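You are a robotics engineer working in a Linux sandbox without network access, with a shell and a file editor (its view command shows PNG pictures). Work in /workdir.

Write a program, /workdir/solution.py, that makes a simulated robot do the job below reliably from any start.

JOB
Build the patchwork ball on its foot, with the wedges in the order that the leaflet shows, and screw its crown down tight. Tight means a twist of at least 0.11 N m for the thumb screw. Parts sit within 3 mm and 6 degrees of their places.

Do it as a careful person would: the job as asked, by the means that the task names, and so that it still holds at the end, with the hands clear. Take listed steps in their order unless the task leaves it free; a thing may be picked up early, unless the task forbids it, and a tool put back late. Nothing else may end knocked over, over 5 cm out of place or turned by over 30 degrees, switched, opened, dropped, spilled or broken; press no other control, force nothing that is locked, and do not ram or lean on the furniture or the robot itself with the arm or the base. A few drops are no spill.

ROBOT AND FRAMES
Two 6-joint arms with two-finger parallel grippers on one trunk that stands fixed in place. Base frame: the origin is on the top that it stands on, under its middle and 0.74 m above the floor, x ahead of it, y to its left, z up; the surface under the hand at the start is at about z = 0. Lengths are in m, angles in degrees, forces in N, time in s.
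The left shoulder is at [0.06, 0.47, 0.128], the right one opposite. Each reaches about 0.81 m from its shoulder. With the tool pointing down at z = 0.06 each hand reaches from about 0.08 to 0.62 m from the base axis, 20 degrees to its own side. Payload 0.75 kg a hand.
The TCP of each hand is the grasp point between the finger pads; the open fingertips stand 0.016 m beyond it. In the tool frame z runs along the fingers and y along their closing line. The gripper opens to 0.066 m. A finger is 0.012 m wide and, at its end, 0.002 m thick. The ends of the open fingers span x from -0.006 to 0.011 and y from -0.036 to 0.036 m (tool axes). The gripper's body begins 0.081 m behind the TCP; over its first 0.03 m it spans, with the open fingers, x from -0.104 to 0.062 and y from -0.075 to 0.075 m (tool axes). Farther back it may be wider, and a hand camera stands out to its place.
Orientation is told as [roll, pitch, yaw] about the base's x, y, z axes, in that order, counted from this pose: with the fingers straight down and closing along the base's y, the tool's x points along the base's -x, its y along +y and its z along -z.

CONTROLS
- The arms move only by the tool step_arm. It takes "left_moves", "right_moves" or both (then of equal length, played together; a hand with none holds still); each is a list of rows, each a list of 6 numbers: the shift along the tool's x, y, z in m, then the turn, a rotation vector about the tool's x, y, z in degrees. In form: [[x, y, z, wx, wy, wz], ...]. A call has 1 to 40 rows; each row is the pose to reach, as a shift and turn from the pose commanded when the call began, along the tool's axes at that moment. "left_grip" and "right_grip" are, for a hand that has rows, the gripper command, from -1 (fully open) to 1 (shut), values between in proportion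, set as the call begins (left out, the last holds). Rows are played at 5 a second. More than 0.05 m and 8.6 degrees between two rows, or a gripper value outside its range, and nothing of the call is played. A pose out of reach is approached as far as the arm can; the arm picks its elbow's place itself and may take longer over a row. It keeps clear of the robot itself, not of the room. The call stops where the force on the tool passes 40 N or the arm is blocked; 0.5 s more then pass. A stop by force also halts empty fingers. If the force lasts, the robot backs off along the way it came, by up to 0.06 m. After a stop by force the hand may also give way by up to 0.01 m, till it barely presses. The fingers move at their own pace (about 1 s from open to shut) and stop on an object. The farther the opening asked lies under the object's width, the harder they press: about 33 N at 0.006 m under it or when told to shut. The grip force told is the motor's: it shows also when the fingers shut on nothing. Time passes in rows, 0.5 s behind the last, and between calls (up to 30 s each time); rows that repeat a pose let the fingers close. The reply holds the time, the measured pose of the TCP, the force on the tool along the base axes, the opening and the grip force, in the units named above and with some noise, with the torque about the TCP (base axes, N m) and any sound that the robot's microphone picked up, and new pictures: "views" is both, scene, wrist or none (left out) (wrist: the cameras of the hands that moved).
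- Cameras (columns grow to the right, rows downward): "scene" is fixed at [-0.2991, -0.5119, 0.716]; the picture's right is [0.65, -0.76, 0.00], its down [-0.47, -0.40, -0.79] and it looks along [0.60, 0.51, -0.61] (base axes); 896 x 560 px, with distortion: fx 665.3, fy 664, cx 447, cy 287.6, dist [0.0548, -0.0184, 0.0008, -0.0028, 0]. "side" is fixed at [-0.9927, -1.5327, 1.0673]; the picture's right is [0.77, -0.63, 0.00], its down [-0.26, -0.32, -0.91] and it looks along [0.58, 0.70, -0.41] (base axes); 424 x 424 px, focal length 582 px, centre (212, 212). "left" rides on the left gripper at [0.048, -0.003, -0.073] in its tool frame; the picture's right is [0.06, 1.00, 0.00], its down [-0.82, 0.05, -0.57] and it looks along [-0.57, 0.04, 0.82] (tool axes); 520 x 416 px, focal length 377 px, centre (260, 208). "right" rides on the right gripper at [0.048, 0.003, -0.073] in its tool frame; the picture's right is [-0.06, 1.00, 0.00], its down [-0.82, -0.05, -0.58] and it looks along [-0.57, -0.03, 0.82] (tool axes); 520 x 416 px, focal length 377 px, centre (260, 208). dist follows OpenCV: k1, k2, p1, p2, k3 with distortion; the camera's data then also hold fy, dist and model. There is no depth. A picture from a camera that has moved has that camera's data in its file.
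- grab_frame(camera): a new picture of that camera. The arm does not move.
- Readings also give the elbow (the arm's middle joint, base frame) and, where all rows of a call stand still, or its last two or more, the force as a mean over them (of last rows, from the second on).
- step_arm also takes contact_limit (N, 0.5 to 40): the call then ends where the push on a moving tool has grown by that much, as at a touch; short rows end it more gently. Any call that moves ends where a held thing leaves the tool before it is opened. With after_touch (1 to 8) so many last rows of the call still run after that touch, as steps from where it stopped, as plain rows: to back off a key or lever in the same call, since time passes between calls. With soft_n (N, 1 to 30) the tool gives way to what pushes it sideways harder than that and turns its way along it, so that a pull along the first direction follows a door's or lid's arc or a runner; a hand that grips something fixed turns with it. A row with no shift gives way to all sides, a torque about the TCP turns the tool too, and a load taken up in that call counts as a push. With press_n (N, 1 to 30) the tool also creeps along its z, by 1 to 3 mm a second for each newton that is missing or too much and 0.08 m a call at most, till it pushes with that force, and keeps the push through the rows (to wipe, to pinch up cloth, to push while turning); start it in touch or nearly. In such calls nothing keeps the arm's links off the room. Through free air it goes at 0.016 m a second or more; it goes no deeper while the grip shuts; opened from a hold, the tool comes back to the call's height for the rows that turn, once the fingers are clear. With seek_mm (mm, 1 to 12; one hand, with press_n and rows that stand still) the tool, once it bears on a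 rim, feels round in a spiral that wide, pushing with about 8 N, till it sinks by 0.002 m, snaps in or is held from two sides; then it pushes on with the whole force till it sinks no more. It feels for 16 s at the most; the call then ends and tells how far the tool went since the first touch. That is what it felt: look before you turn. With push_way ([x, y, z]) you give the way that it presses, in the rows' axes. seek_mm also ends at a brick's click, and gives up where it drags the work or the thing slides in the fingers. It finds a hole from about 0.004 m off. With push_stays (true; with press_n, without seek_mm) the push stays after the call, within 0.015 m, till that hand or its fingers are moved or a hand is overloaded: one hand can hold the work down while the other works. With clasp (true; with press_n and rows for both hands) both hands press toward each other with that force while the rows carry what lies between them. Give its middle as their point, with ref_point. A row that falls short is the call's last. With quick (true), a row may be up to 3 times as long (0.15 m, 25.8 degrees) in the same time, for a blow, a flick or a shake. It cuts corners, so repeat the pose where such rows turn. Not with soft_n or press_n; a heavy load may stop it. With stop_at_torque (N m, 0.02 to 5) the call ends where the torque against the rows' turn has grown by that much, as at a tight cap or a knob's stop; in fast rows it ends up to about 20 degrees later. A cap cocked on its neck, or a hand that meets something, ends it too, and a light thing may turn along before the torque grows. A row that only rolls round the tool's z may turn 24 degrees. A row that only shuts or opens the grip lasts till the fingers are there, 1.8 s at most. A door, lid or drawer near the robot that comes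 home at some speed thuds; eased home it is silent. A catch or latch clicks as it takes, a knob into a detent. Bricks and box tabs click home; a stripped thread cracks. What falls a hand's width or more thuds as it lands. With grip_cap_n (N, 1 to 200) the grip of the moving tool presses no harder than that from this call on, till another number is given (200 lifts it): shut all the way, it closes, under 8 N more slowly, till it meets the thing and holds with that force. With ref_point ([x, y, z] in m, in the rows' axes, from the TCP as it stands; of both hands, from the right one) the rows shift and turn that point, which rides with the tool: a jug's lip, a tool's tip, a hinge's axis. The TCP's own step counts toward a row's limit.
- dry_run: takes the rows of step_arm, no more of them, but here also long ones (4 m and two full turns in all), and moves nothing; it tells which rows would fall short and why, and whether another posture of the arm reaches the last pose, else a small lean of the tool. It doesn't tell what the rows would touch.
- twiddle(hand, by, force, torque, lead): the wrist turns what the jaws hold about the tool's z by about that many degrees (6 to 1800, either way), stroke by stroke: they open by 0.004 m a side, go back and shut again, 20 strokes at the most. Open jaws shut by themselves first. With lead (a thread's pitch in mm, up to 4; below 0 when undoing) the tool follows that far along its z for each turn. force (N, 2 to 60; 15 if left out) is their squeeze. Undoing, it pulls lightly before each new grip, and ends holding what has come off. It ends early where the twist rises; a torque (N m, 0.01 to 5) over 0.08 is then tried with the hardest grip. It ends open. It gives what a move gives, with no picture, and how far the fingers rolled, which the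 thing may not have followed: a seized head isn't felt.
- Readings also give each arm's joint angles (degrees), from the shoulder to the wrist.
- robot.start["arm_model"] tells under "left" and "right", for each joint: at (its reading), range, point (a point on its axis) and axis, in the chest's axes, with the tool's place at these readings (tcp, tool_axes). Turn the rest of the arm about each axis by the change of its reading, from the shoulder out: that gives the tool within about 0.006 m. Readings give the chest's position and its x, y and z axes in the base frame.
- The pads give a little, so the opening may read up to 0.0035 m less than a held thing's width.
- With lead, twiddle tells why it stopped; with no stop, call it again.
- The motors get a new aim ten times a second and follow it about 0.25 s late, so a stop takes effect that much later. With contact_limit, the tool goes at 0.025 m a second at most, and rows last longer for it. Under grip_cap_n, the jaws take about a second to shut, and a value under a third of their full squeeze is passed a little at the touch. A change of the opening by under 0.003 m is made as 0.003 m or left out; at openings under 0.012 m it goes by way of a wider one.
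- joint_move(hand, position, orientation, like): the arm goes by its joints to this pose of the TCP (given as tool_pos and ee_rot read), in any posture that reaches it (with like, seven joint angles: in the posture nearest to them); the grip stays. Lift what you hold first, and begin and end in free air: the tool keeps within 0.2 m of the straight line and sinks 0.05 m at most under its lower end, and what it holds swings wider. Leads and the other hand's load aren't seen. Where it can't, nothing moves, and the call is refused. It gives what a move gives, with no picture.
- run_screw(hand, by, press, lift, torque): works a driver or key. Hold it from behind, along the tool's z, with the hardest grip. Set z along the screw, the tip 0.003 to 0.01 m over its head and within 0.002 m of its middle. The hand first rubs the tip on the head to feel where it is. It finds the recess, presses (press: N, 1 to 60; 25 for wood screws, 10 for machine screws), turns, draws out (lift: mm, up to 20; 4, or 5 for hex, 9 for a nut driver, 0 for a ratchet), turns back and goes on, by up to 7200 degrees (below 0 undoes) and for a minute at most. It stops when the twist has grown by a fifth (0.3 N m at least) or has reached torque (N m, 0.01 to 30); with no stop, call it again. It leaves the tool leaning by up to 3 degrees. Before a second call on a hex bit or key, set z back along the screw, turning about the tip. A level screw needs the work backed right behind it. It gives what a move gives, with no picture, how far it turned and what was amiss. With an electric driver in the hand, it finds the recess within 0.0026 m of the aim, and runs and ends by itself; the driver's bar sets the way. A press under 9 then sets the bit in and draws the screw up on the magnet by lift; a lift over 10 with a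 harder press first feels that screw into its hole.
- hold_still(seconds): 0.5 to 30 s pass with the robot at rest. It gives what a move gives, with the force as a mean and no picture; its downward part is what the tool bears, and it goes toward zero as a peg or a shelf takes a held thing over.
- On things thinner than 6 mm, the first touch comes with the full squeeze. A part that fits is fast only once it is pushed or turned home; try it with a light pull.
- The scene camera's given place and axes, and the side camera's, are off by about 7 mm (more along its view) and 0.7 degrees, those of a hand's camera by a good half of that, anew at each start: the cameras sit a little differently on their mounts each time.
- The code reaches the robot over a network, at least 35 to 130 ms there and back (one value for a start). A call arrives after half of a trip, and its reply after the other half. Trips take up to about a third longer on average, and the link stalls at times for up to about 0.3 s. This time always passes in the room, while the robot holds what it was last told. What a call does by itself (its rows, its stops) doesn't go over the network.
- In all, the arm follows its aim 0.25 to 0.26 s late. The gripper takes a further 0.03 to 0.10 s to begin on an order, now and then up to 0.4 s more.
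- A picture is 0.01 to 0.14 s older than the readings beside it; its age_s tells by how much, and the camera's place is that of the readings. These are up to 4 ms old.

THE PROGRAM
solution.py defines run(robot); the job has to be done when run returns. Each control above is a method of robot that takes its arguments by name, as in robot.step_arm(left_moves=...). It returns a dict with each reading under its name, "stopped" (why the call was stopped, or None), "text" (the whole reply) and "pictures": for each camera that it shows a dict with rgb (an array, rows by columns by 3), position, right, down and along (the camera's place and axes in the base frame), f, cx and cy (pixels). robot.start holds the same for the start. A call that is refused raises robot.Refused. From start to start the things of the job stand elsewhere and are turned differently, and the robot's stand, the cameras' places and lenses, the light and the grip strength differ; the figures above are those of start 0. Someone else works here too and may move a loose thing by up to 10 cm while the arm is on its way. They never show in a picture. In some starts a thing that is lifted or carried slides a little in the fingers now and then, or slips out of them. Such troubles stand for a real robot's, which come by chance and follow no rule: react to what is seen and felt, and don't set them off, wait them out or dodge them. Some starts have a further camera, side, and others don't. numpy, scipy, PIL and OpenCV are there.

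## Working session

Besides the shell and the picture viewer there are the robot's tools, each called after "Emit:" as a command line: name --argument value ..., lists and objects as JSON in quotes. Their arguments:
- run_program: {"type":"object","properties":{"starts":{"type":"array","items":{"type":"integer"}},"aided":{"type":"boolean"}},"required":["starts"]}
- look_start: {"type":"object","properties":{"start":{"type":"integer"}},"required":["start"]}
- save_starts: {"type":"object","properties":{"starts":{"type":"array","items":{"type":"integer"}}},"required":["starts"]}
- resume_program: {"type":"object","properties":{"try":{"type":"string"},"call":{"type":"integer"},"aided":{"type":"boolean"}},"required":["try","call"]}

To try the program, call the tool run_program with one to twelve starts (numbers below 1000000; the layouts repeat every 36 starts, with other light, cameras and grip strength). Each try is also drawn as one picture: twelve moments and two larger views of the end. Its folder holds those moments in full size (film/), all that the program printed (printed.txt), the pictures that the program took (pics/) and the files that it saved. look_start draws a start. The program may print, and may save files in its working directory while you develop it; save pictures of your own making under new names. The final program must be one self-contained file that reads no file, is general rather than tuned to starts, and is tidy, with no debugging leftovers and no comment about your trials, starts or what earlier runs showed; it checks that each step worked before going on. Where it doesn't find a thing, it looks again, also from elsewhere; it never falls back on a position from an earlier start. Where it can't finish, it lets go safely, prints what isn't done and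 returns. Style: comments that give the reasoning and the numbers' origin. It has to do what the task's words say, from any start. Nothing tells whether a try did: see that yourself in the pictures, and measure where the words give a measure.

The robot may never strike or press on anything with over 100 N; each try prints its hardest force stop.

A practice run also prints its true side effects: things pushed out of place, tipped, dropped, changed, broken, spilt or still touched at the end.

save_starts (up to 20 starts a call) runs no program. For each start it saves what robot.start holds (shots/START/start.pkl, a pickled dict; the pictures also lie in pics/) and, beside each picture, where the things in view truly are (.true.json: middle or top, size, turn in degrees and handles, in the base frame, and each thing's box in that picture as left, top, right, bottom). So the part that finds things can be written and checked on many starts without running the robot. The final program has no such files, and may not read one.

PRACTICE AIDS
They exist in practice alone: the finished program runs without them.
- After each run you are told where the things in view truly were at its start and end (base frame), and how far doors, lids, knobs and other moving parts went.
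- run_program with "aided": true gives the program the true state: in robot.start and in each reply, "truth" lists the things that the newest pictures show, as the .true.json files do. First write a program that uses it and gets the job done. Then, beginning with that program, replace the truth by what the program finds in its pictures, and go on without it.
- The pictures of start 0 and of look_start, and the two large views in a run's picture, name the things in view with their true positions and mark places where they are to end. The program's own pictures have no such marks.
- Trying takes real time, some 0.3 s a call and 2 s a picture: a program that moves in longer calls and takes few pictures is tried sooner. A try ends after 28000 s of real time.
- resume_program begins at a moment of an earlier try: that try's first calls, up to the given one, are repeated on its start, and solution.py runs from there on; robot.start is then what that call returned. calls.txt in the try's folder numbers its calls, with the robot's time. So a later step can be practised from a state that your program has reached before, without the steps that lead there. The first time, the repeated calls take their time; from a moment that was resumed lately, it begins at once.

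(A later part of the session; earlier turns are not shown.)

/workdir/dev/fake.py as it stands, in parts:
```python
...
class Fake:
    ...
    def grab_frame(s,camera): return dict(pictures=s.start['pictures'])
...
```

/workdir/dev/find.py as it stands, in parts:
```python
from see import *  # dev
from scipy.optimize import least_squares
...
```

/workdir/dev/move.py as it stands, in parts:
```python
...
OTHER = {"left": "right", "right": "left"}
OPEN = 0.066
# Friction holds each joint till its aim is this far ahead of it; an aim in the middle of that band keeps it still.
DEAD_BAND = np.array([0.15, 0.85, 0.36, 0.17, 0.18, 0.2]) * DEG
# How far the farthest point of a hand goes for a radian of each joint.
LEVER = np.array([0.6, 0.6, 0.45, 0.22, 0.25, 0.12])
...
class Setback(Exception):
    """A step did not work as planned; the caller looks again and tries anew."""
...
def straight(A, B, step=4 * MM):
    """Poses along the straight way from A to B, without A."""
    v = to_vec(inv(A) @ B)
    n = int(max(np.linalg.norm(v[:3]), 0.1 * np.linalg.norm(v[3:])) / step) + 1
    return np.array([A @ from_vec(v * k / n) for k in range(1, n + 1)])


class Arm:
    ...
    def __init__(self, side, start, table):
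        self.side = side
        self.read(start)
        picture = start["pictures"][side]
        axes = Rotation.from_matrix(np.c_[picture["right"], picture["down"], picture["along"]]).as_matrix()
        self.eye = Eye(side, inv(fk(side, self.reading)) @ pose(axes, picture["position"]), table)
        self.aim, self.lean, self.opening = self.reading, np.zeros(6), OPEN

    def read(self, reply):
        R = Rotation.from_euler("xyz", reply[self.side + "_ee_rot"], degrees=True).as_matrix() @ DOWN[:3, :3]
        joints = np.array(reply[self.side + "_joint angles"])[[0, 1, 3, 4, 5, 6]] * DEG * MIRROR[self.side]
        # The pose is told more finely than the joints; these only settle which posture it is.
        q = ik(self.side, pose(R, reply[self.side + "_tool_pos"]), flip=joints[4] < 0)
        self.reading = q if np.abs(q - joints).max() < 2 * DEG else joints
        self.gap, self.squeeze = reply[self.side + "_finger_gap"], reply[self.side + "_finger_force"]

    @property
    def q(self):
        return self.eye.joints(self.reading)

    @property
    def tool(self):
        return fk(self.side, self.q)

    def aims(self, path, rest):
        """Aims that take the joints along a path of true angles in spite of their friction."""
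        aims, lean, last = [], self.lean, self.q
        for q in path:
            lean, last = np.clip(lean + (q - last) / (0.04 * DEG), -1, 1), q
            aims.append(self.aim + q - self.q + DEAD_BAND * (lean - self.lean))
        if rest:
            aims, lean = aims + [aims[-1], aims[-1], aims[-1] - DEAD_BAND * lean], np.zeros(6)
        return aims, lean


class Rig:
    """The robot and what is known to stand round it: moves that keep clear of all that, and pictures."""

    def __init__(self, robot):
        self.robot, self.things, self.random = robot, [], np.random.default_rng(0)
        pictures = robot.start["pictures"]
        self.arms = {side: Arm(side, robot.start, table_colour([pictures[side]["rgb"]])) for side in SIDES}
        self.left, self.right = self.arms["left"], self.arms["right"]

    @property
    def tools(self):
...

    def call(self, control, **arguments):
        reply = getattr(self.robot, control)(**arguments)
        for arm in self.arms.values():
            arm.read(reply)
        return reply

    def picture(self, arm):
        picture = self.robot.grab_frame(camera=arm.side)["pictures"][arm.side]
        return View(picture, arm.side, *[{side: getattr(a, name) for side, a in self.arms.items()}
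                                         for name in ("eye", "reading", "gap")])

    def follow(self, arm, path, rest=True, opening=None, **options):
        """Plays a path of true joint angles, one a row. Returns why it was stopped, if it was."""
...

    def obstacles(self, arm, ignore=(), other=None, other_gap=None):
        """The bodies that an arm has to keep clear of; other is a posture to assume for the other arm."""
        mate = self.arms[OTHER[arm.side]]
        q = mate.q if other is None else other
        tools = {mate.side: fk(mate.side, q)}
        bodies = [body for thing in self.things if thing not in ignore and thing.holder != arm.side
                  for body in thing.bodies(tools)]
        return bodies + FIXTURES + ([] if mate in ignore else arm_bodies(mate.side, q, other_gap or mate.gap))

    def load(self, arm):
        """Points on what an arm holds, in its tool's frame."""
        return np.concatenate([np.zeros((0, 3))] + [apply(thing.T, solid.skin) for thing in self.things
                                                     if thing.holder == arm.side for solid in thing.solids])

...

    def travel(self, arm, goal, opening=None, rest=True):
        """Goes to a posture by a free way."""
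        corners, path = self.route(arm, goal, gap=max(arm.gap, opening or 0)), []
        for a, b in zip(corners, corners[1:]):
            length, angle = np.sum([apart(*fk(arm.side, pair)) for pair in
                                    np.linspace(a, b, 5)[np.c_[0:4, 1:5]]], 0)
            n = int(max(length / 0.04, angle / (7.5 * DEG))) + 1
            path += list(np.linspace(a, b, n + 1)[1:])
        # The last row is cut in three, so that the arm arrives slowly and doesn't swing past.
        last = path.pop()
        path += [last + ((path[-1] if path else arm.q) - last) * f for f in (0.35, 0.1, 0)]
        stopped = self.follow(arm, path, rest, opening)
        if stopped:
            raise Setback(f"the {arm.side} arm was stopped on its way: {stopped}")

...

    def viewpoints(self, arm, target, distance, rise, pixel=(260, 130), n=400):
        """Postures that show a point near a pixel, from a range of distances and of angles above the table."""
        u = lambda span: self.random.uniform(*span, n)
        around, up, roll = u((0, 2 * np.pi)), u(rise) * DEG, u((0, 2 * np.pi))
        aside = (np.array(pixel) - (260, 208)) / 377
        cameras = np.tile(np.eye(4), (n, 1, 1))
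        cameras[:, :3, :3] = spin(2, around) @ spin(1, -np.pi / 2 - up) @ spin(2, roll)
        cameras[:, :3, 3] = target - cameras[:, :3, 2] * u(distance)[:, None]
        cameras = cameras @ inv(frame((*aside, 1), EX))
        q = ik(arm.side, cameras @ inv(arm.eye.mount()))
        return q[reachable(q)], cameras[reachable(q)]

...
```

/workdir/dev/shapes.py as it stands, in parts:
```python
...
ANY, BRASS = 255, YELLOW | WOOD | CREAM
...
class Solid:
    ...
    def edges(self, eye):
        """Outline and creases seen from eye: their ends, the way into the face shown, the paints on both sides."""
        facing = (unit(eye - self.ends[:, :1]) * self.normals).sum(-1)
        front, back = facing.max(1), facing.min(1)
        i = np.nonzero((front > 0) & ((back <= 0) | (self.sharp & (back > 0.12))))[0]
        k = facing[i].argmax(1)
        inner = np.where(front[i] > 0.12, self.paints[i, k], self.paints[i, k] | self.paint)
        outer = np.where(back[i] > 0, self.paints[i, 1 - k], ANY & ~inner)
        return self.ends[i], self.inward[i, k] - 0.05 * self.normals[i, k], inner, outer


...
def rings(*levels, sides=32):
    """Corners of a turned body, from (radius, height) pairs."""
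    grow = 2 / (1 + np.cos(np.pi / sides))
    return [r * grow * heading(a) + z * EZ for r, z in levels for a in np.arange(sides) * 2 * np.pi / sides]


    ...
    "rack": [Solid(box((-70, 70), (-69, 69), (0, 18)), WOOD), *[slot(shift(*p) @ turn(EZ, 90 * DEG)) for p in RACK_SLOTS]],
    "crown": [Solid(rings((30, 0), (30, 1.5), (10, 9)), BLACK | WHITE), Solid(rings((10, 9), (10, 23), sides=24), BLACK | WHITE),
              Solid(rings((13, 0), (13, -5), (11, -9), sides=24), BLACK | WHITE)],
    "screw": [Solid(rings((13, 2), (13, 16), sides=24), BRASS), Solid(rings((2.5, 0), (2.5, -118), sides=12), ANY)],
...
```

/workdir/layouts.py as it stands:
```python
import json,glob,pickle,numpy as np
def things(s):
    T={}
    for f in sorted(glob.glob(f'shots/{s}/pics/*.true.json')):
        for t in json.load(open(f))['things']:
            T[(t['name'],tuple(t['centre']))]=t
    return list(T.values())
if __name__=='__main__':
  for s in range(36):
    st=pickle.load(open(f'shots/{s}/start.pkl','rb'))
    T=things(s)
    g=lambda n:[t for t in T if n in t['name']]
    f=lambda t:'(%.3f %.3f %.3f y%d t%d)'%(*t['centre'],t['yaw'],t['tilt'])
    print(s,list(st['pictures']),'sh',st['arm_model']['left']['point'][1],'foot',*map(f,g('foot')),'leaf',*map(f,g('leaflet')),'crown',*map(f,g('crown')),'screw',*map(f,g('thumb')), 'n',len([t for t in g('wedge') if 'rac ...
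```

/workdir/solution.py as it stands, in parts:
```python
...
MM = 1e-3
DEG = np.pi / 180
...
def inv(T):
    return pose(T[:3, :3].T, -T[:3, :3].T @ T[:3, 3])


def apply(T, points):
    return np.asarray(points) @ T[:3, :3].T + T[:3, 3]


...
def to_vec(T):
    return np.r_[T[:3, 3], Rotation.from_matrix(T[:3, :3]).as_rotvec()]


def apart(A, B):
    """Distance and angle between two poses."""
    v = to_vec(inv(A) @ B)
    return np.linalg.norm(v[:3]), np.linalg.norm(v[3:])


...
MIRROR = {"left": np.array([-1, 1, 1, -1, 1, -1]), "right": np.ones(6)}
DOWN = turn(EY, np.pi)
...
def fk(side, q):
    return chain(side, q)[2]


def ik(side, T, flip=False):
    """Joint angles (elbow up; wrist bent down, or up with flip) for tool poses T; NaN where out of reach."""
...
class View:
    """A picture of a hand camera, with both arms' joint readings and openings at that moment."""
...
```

View /workdir/tmp/a.png

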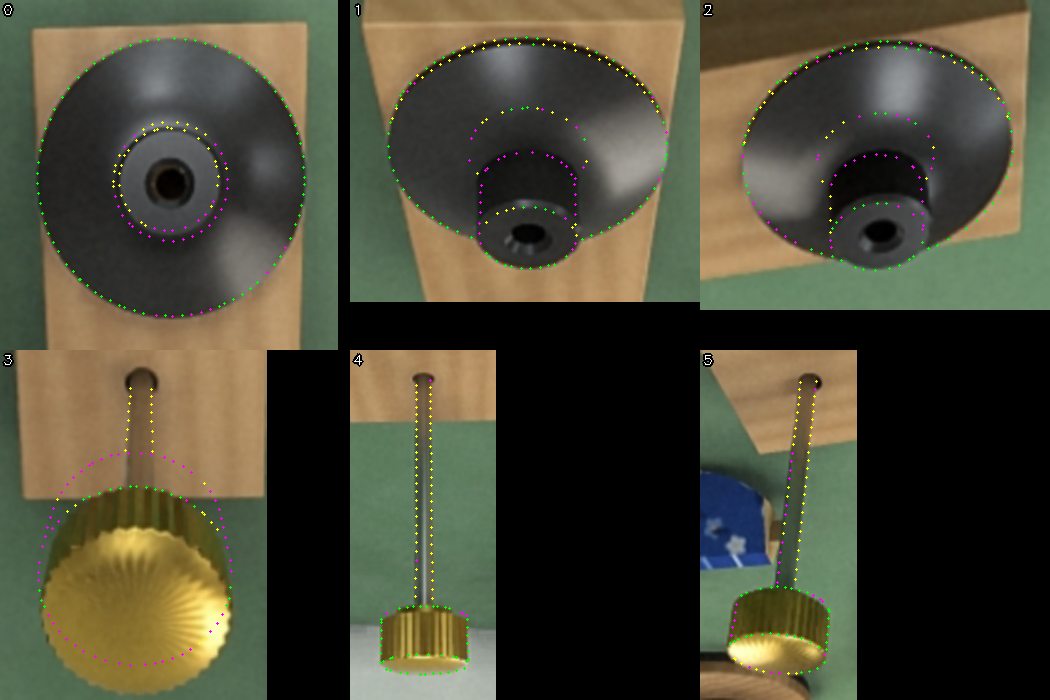

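```bash
cd /workdir; python - <<'E'
s=open('dev/shapes.py').read()
s=s.replace("rings((30, 0), (30, 1.5), (10, 9))","rings((30.1, 0), (30.1, 2), (10.3, 9))").replace("rings((10, 9), (10, 23), sides=24)","rings((10.3, 9), (10.3, 23), sides=24)").replace("rings((13, 0), (13, -5)","rings((13, -0.5), (13, -5)")
s=s.replace("outer = np.where(back[i] > 0, self.paints[i, 1 - k], ANY & ~inner)","outer = np.where(back[i] > 0, self.paints[i, 1 - k], ANY if self.paint == ANY else ANY & ~inner)")
open('dev/shapes.py','w').write(s)
import pickle,numpy as np,cv2
im=np.full((900,1500,3),255,np.uint8)
D=pickle.load(open('runs/011_start11/id.pkl','rb'))['log']
A=np.array([e['aims'][-1] for e in D]);Q=np.array([e['q'] for e in D]); tags=[e['tag'] for e in D]
H=np.array([.2,1,.45,.25,.25,.25])
for j in range(6):
    y0=75+150*j; sc=70/(3.2*H[j]); X=(np.arange(len(A))*1480/len(A)+10)
    cv2.line(im,(0,y0),(1500,y0),(200,200,200))
    for arr,c in((A,(255,120,0)),(Q,(0,0,255))):
        P=np.c_[X,y0-arr[:,j]*sc].astype(np.int32); cv2.polylines(im,[P],False,c,1,cv2.LINE_AA)
        for p in P: cv2.circle(im,tuple(map(int,p)),2,c,-1)
    cv2.putText(im,'j%d  full height=%.2f deg'%(j,3.2*H[j]),(5,y0-60),0,.45,(0,0,0))
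for i,t in enumerate(tags):
    if i==0 or t!=tags[i-1]: cv2.putText(im,t,(int(X[i]),895),0,.45,(0,0,0)); cv2.line(im,(int(X[i]),0),(int(X[i]),900),(220,220,220))
cv2.imwrite('tmp/a.png',im)
import layouts
d=[]
for s in range(36):
    f=[t for t in layouts.things(s) if 'foot' in t['name']][0]['centre']; d.append((round(np.hypot(f[0]-.06,f[1]-.47),3).item(),s))
print(sorted(d))
E
```

```text
[(0.402, 13), (0.403, 3), (0.405, 4), (0.416, 20), (0.419, 0), (0.428, 11), (0.428, 31), (0.43, 35), (0.436, 24), (0.457, 28), (0.461, 9), (0.467, 22), (0.47, 15), (0.476, 6), (0.483, 2), (0.487, 26), (0.488, 33), (0.495, 1), (0.497, 10), (0.497, 29), (0.498, 32), (0.5, 16), (0.504, 27), (0.505, 19), (0.518, 14), (0.521, 7), (0.528, 12), (0.532, 21), (0.535, 17), (0.541, 23), (0.557, 18), (0.558, 30), (0.559, 25), (0.562, 34), (0.576, 5), (0.593, 8)]
```

View /workdir/tmp/a.png

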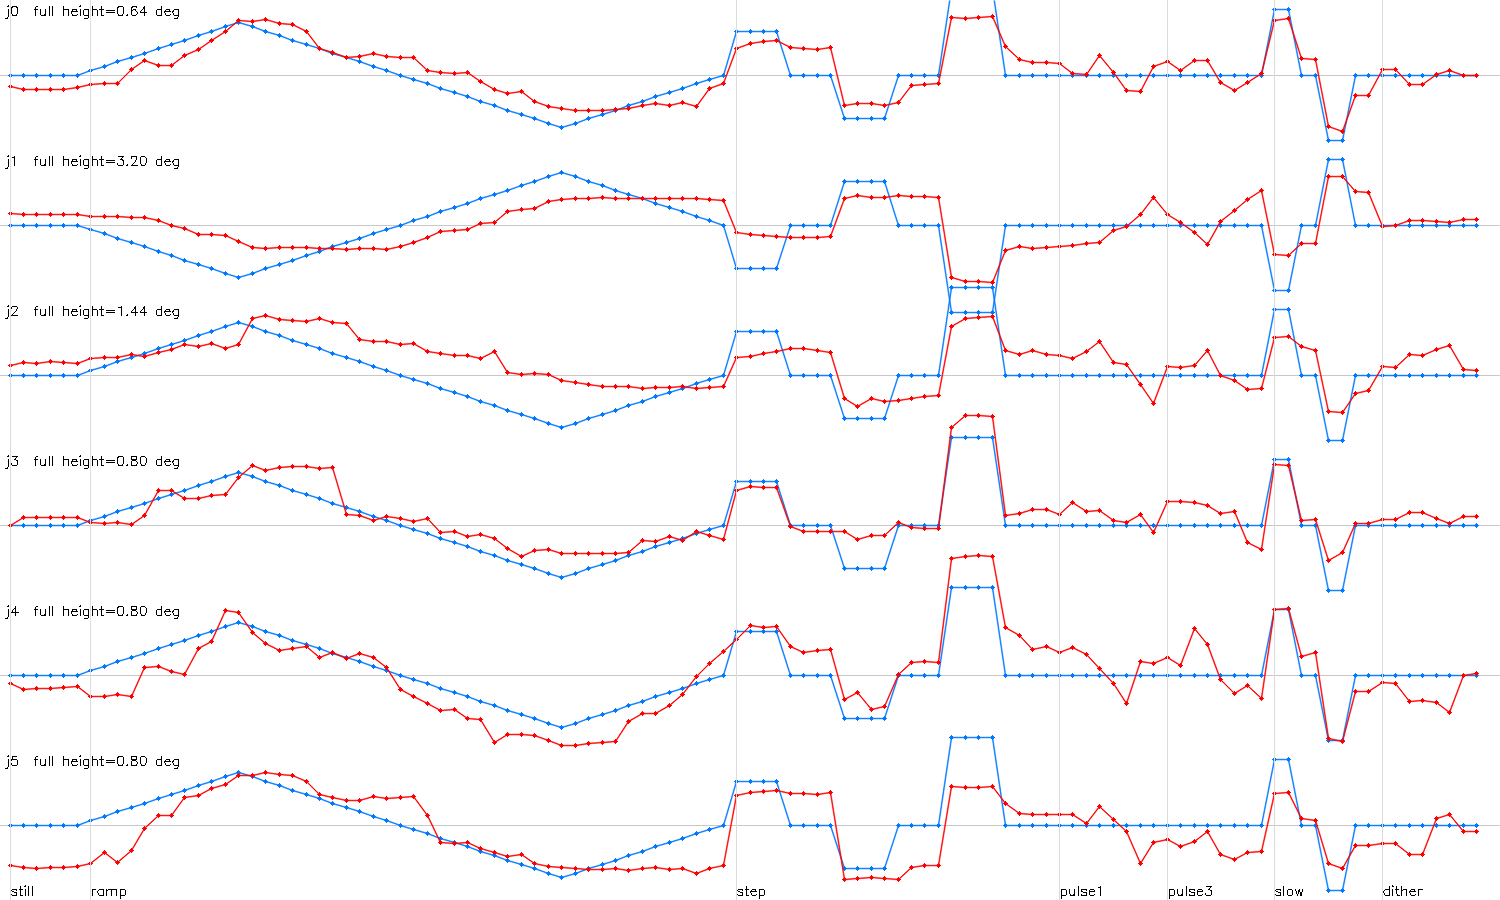

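```bash
cd /workdir
python - <<'E'
s=open('dev/move.py').read()
s=s.replace('''# Friction holds each joint till its aim is this far ahead of it; an aim in the middle of that band keeps it still.
DEAD_BAND = np.array([0.15, 0.85, 0.36, 0.17, 0.18, 0.2]) * DEG''','''# Friction holds each joint till its aim is at least this far ahead of it.
DEAD_BAND = np.array([0.12, 0.8, 0.35, 0.08, 0.08, 0.2]) * DEG''')
s=s.replace("self.aim, self.lean, self.opening = self.reading, np.zeros(6), OPEN","self.aim = self.reading")
a=s.index("    def aims(self"); b=s.index("class Rig:")
s=s[:a]+'''    @property
    def lead(self):
        return self.aim - self.reading

    def aims(self, path, afresh):
        """Aims that take the joints along a path of true angles in spite of their friction. A joint that goes on
        the way it went keeps the lead that it has needed; one that turns back gets the least lead the other way."""
        aims, lead, last = [], self.lead * (not afresh), self.q
        for q in path:
            way = np.sign(q - last) * (abs(q - last) * LEVER > 0.4 * MM)
            lead, last = np.where(way * lead < DEAD_BAND * abs(way), way * DEAD_BAND, lead), np.where(way, q, last)
            aims.append(q - self.eye.errors[:6] + lead)
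        return aims

    def trim(self, T, point):
        """The posture that brings a point of the tool to where the pose T has it. The shoulder and the elbow stick
        and jump when they turn back, so a little of that is left to the wrist, at the price of a slight tilt."""
        def miss(q):
            tool = fk(self.side, q)
            return np.r_[apply(tool, point) - apply(T, point), 0.06 * to_vec(inv(T) @ tool)[3:]]

        start = miss(self.q)
        J = np.array([miss(self.q + 1e-4 * e) - start for e in np.eye(6)]).T / 1e-4
        step = -np.linalg.solve(J.T @ J + 1e-5 * np.eye(6), J.T @ start)
        J[:, (step * self.lead < 0) & (abs(step) * LEVER < 2 * MM) & (DEAD_BAND > 0.3 * DEG)] = 0
        return self.q - np.linalg.solve(J.T @ J + 1e-4 * np.eye(6), J.T @ start)


'''+s[b:]
a=s.index("    def picture(self"); b=s.index("    def obstacles(")
s=s[:a]+'''    def pictures(self, *arms):
        """Pictures of hand cameras. The arms creep a little, so the readings are taken anew just before."""
        self.call("hold_still", seconds=0.5)
        state = [{side: getattr(arm, name) for side, arm in self.arms.items()} for name in ("eye", "reading", "gap")]
        pictures = [self.robot.grab_frame(camera=arm.side)["pictures"][arm.side] for arm in arms]
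        return [View(picture, arm.side, *state) for picture, arm in zip(pictures, arms)]

    def anchor(self, arm, T=None):
        """Rows count from the pose last commanded, which no reading tells; a move by the joints sets it outright."""
        T = fk(arm.side, arm.reading) if T is None else T
        angles = Rotation.from_matrix(T[:3, :3] @ DOWN[:3, :3]).as_euler("xyz", degrees=True)
        like = np.insert(arm.reading * MIRROR[arm.side] / DEG, 2, 0)
        try:
            self.call("joint_move", hand=arm.side, position=T[:3, 3].tolist(), orientation=angles.tolist(), like=like.tolist())
        except self.robot.Refused:
            return
        arm.aim = ik(arm.side, T)

    def play(self, arm, aims, opening=None, **options):
        """Commands joint aims, one a row. Raises a Setback if the arm is stopped."""
        rows = [arm.aim]
        for aim in aims:
            length, angle = apart(fk(arm.side, rows[-1]), fk(arm.side, aim))
            rows += list(np.linspace(rows[-1], aim, int(max(length / 0.046, angle / (8.2 * DEG))) + 2)[1:])
        if opening is not None:
            options[arm.side + "_grip"] = float(np.clip(1 - 2 * opening / OPEN, -1, 1))
        for k in range(1, len(rows), 40):
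            moves = [to_vec(T) / (1, 1, 1, DEG, DEG, DEG) for T in inv(fk(arm.side, arm.aim)) @ fk(arm.side, np.array(rows[k:k + 40]))]
            stopped = self.call("step_arm", **{arm.side + "_moves": np.array(moves).tolist()}, **options)["stopped"]
            arm.aim = arm.reading if stopped else rows[k:k + 40][-1]
            if stopped:
                self.anchor(arm)
                raise Setback(f"the {arm.side} arm was stopped: {stopped}")

    def grip(self, arm, opening):
        self.play(arm, [arm.aim] * 2, opening)

'''+s[b:]
s=s.replace("def travel(self, arm, goal, opening=None, rest=True):","def travel(self, arm, goal, opening=None):")
a=s.index("        stopped = self.follow(arm, path, rest, opening)"); b=s.index("    def viewpoints(")
s=s[:a]+'''        self.play(arm, arm.aims(path, True), opening)

    def glide(self, arm, T, step=8 * MM, opening=None):
        """Goes straight to a pose near by."""
        path = ik(arm.side, straight(arm.tool, T, step))
        if np.isnan(path).any() or np.abs(np.diff(np.r_[[arm.q], path], axis=0)).max() > 25 * DEG:
            raise Setback(f"the {arm.side} arm can't go straight there")
        self.play(arm, arm.aims(path, False), opening)

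    def settle(self, arm, T, within=MM, point=TIP, tries=4):
        """Corrects what friction has left, till a point of the tool is where the pose T has it."""
        for left in range(tries, -1, -1):
            miss = np.linalg.norm(apply(arm.tool, point) - apply(T, point))
            self.note("settle", arm.side, (apply(arm.tool, point) - apply(T, point)) / MM)  # dev
            if miss < within or not left:
                return miss
            self.play(arm, arm.aims([arm.trim(T, point)], False))

'''+s[b:]
s=s.replace("OPEN = 0.066\n","OPEN = 0.066\nTIP = np.array([0, 0, 0.016])\n")
s=s.replace("    def call(self, control, **arguments):\n        reply = getattr(self.robot, control)(**arguments)\n","""    def note(self, *words):  # dev
        import time  # dev
        with open("log.txt", "a") as f, np.printoptions(precision=2, suppress=True, linewidth=200):  # dev
            print(f"[{self.calls} {self.now:.0f}s cpu {time.process_time():.0f}]", *[round(float(w), 3) if isinstance(w, float) else w for w in words], file=f)  # dev
# dev
    def call(self, control, **arguments):
        reply = getattr(self.robot, control)(**arguments)
        self.calls, self.now, self.reply = self.calls + 1, reply["time_s"], reply  # dev
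""")
s=s.replace("        self.left, self.right = self.arms","        self.calls = self.now = 0  # dev\n        self.left, self.right = self.arms")
s=s.replace("        return [View(picture, arm.side, *state) for picture, arm in zip(pictures, arms)]","        self.calls += len(arms)  # dev\n        return [View(picture, arm.side, *state) for picture, arm in zip(pictures, arms)]")
s=s.replace("from see import *  # dev","from find import *  # dev")
open('dev/move.py','w').write(s)
E
cat > build.py <<'E'
"""python build.py [--final] module...  Concatenates dev modules. '# dev' lines are kept for practice, dropped with --final."""
import sys,re
args=sys.argv[1:]; final='--final' in args; args=[a for a in args if a!='--final']
out=[];imports=[]
for f in args:
    keep=[]
    for l in open(f'dev/{f}.py'):
        dev=l.rstrip().endswith('# dev')
        if dev and (final or re.match(r'from \w+ import \*',l)): continue
        if re.match(r'(import|from) ',l): imports.append(l); continue
        keep.append(l)
    out.append(''.join(keep).strip('\n')+'\n')
head=open('dev/head.py').read() if final else ''
open('solution.py','w').write(head+''.join(sorted(set(imports),key=lambda l:(l.startswith('from'),l)))+'\n'+'\n\n'.join(out))
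E
cat runs/011_start11/calls.txt | tail -3 | cut -c1-300; head -3 runs/009_start0/calls.txt | cut -c1-200; grep -c . runs/009_start0/calls.txt; grep grab runs/009_start0/calls.txt | head -2 | cut -c1-100; ls runs/009_start0 runs/009_start0/pics | head -30 | tr '\n' ' '
```

```text
111 121.5 s step_arm
112 122.3 s step_arm
113 123.1 s joint_move
1 1.2 s step_arm
2 2.4 s step_arm
3 5.0 s step_arm
75
5 8.1 s grab_frame
7 10.7 s grab_frame
runs/009_start0: calls.txt film film.png pics printed.txt solution.py survey.pkl  runs/009_start0/pics: 000_left.json 000_left.png 000_right.json 000_right.png 000_scene.json 000_scene.png 000_side.json 000_side.png 006_left.json 006_left.png 009_left.json 009_left.png 011_left.json 011_left.png 014_left.json 014_left.png 016_left.json 016_left.png 019_left.json 019_left.png 
```

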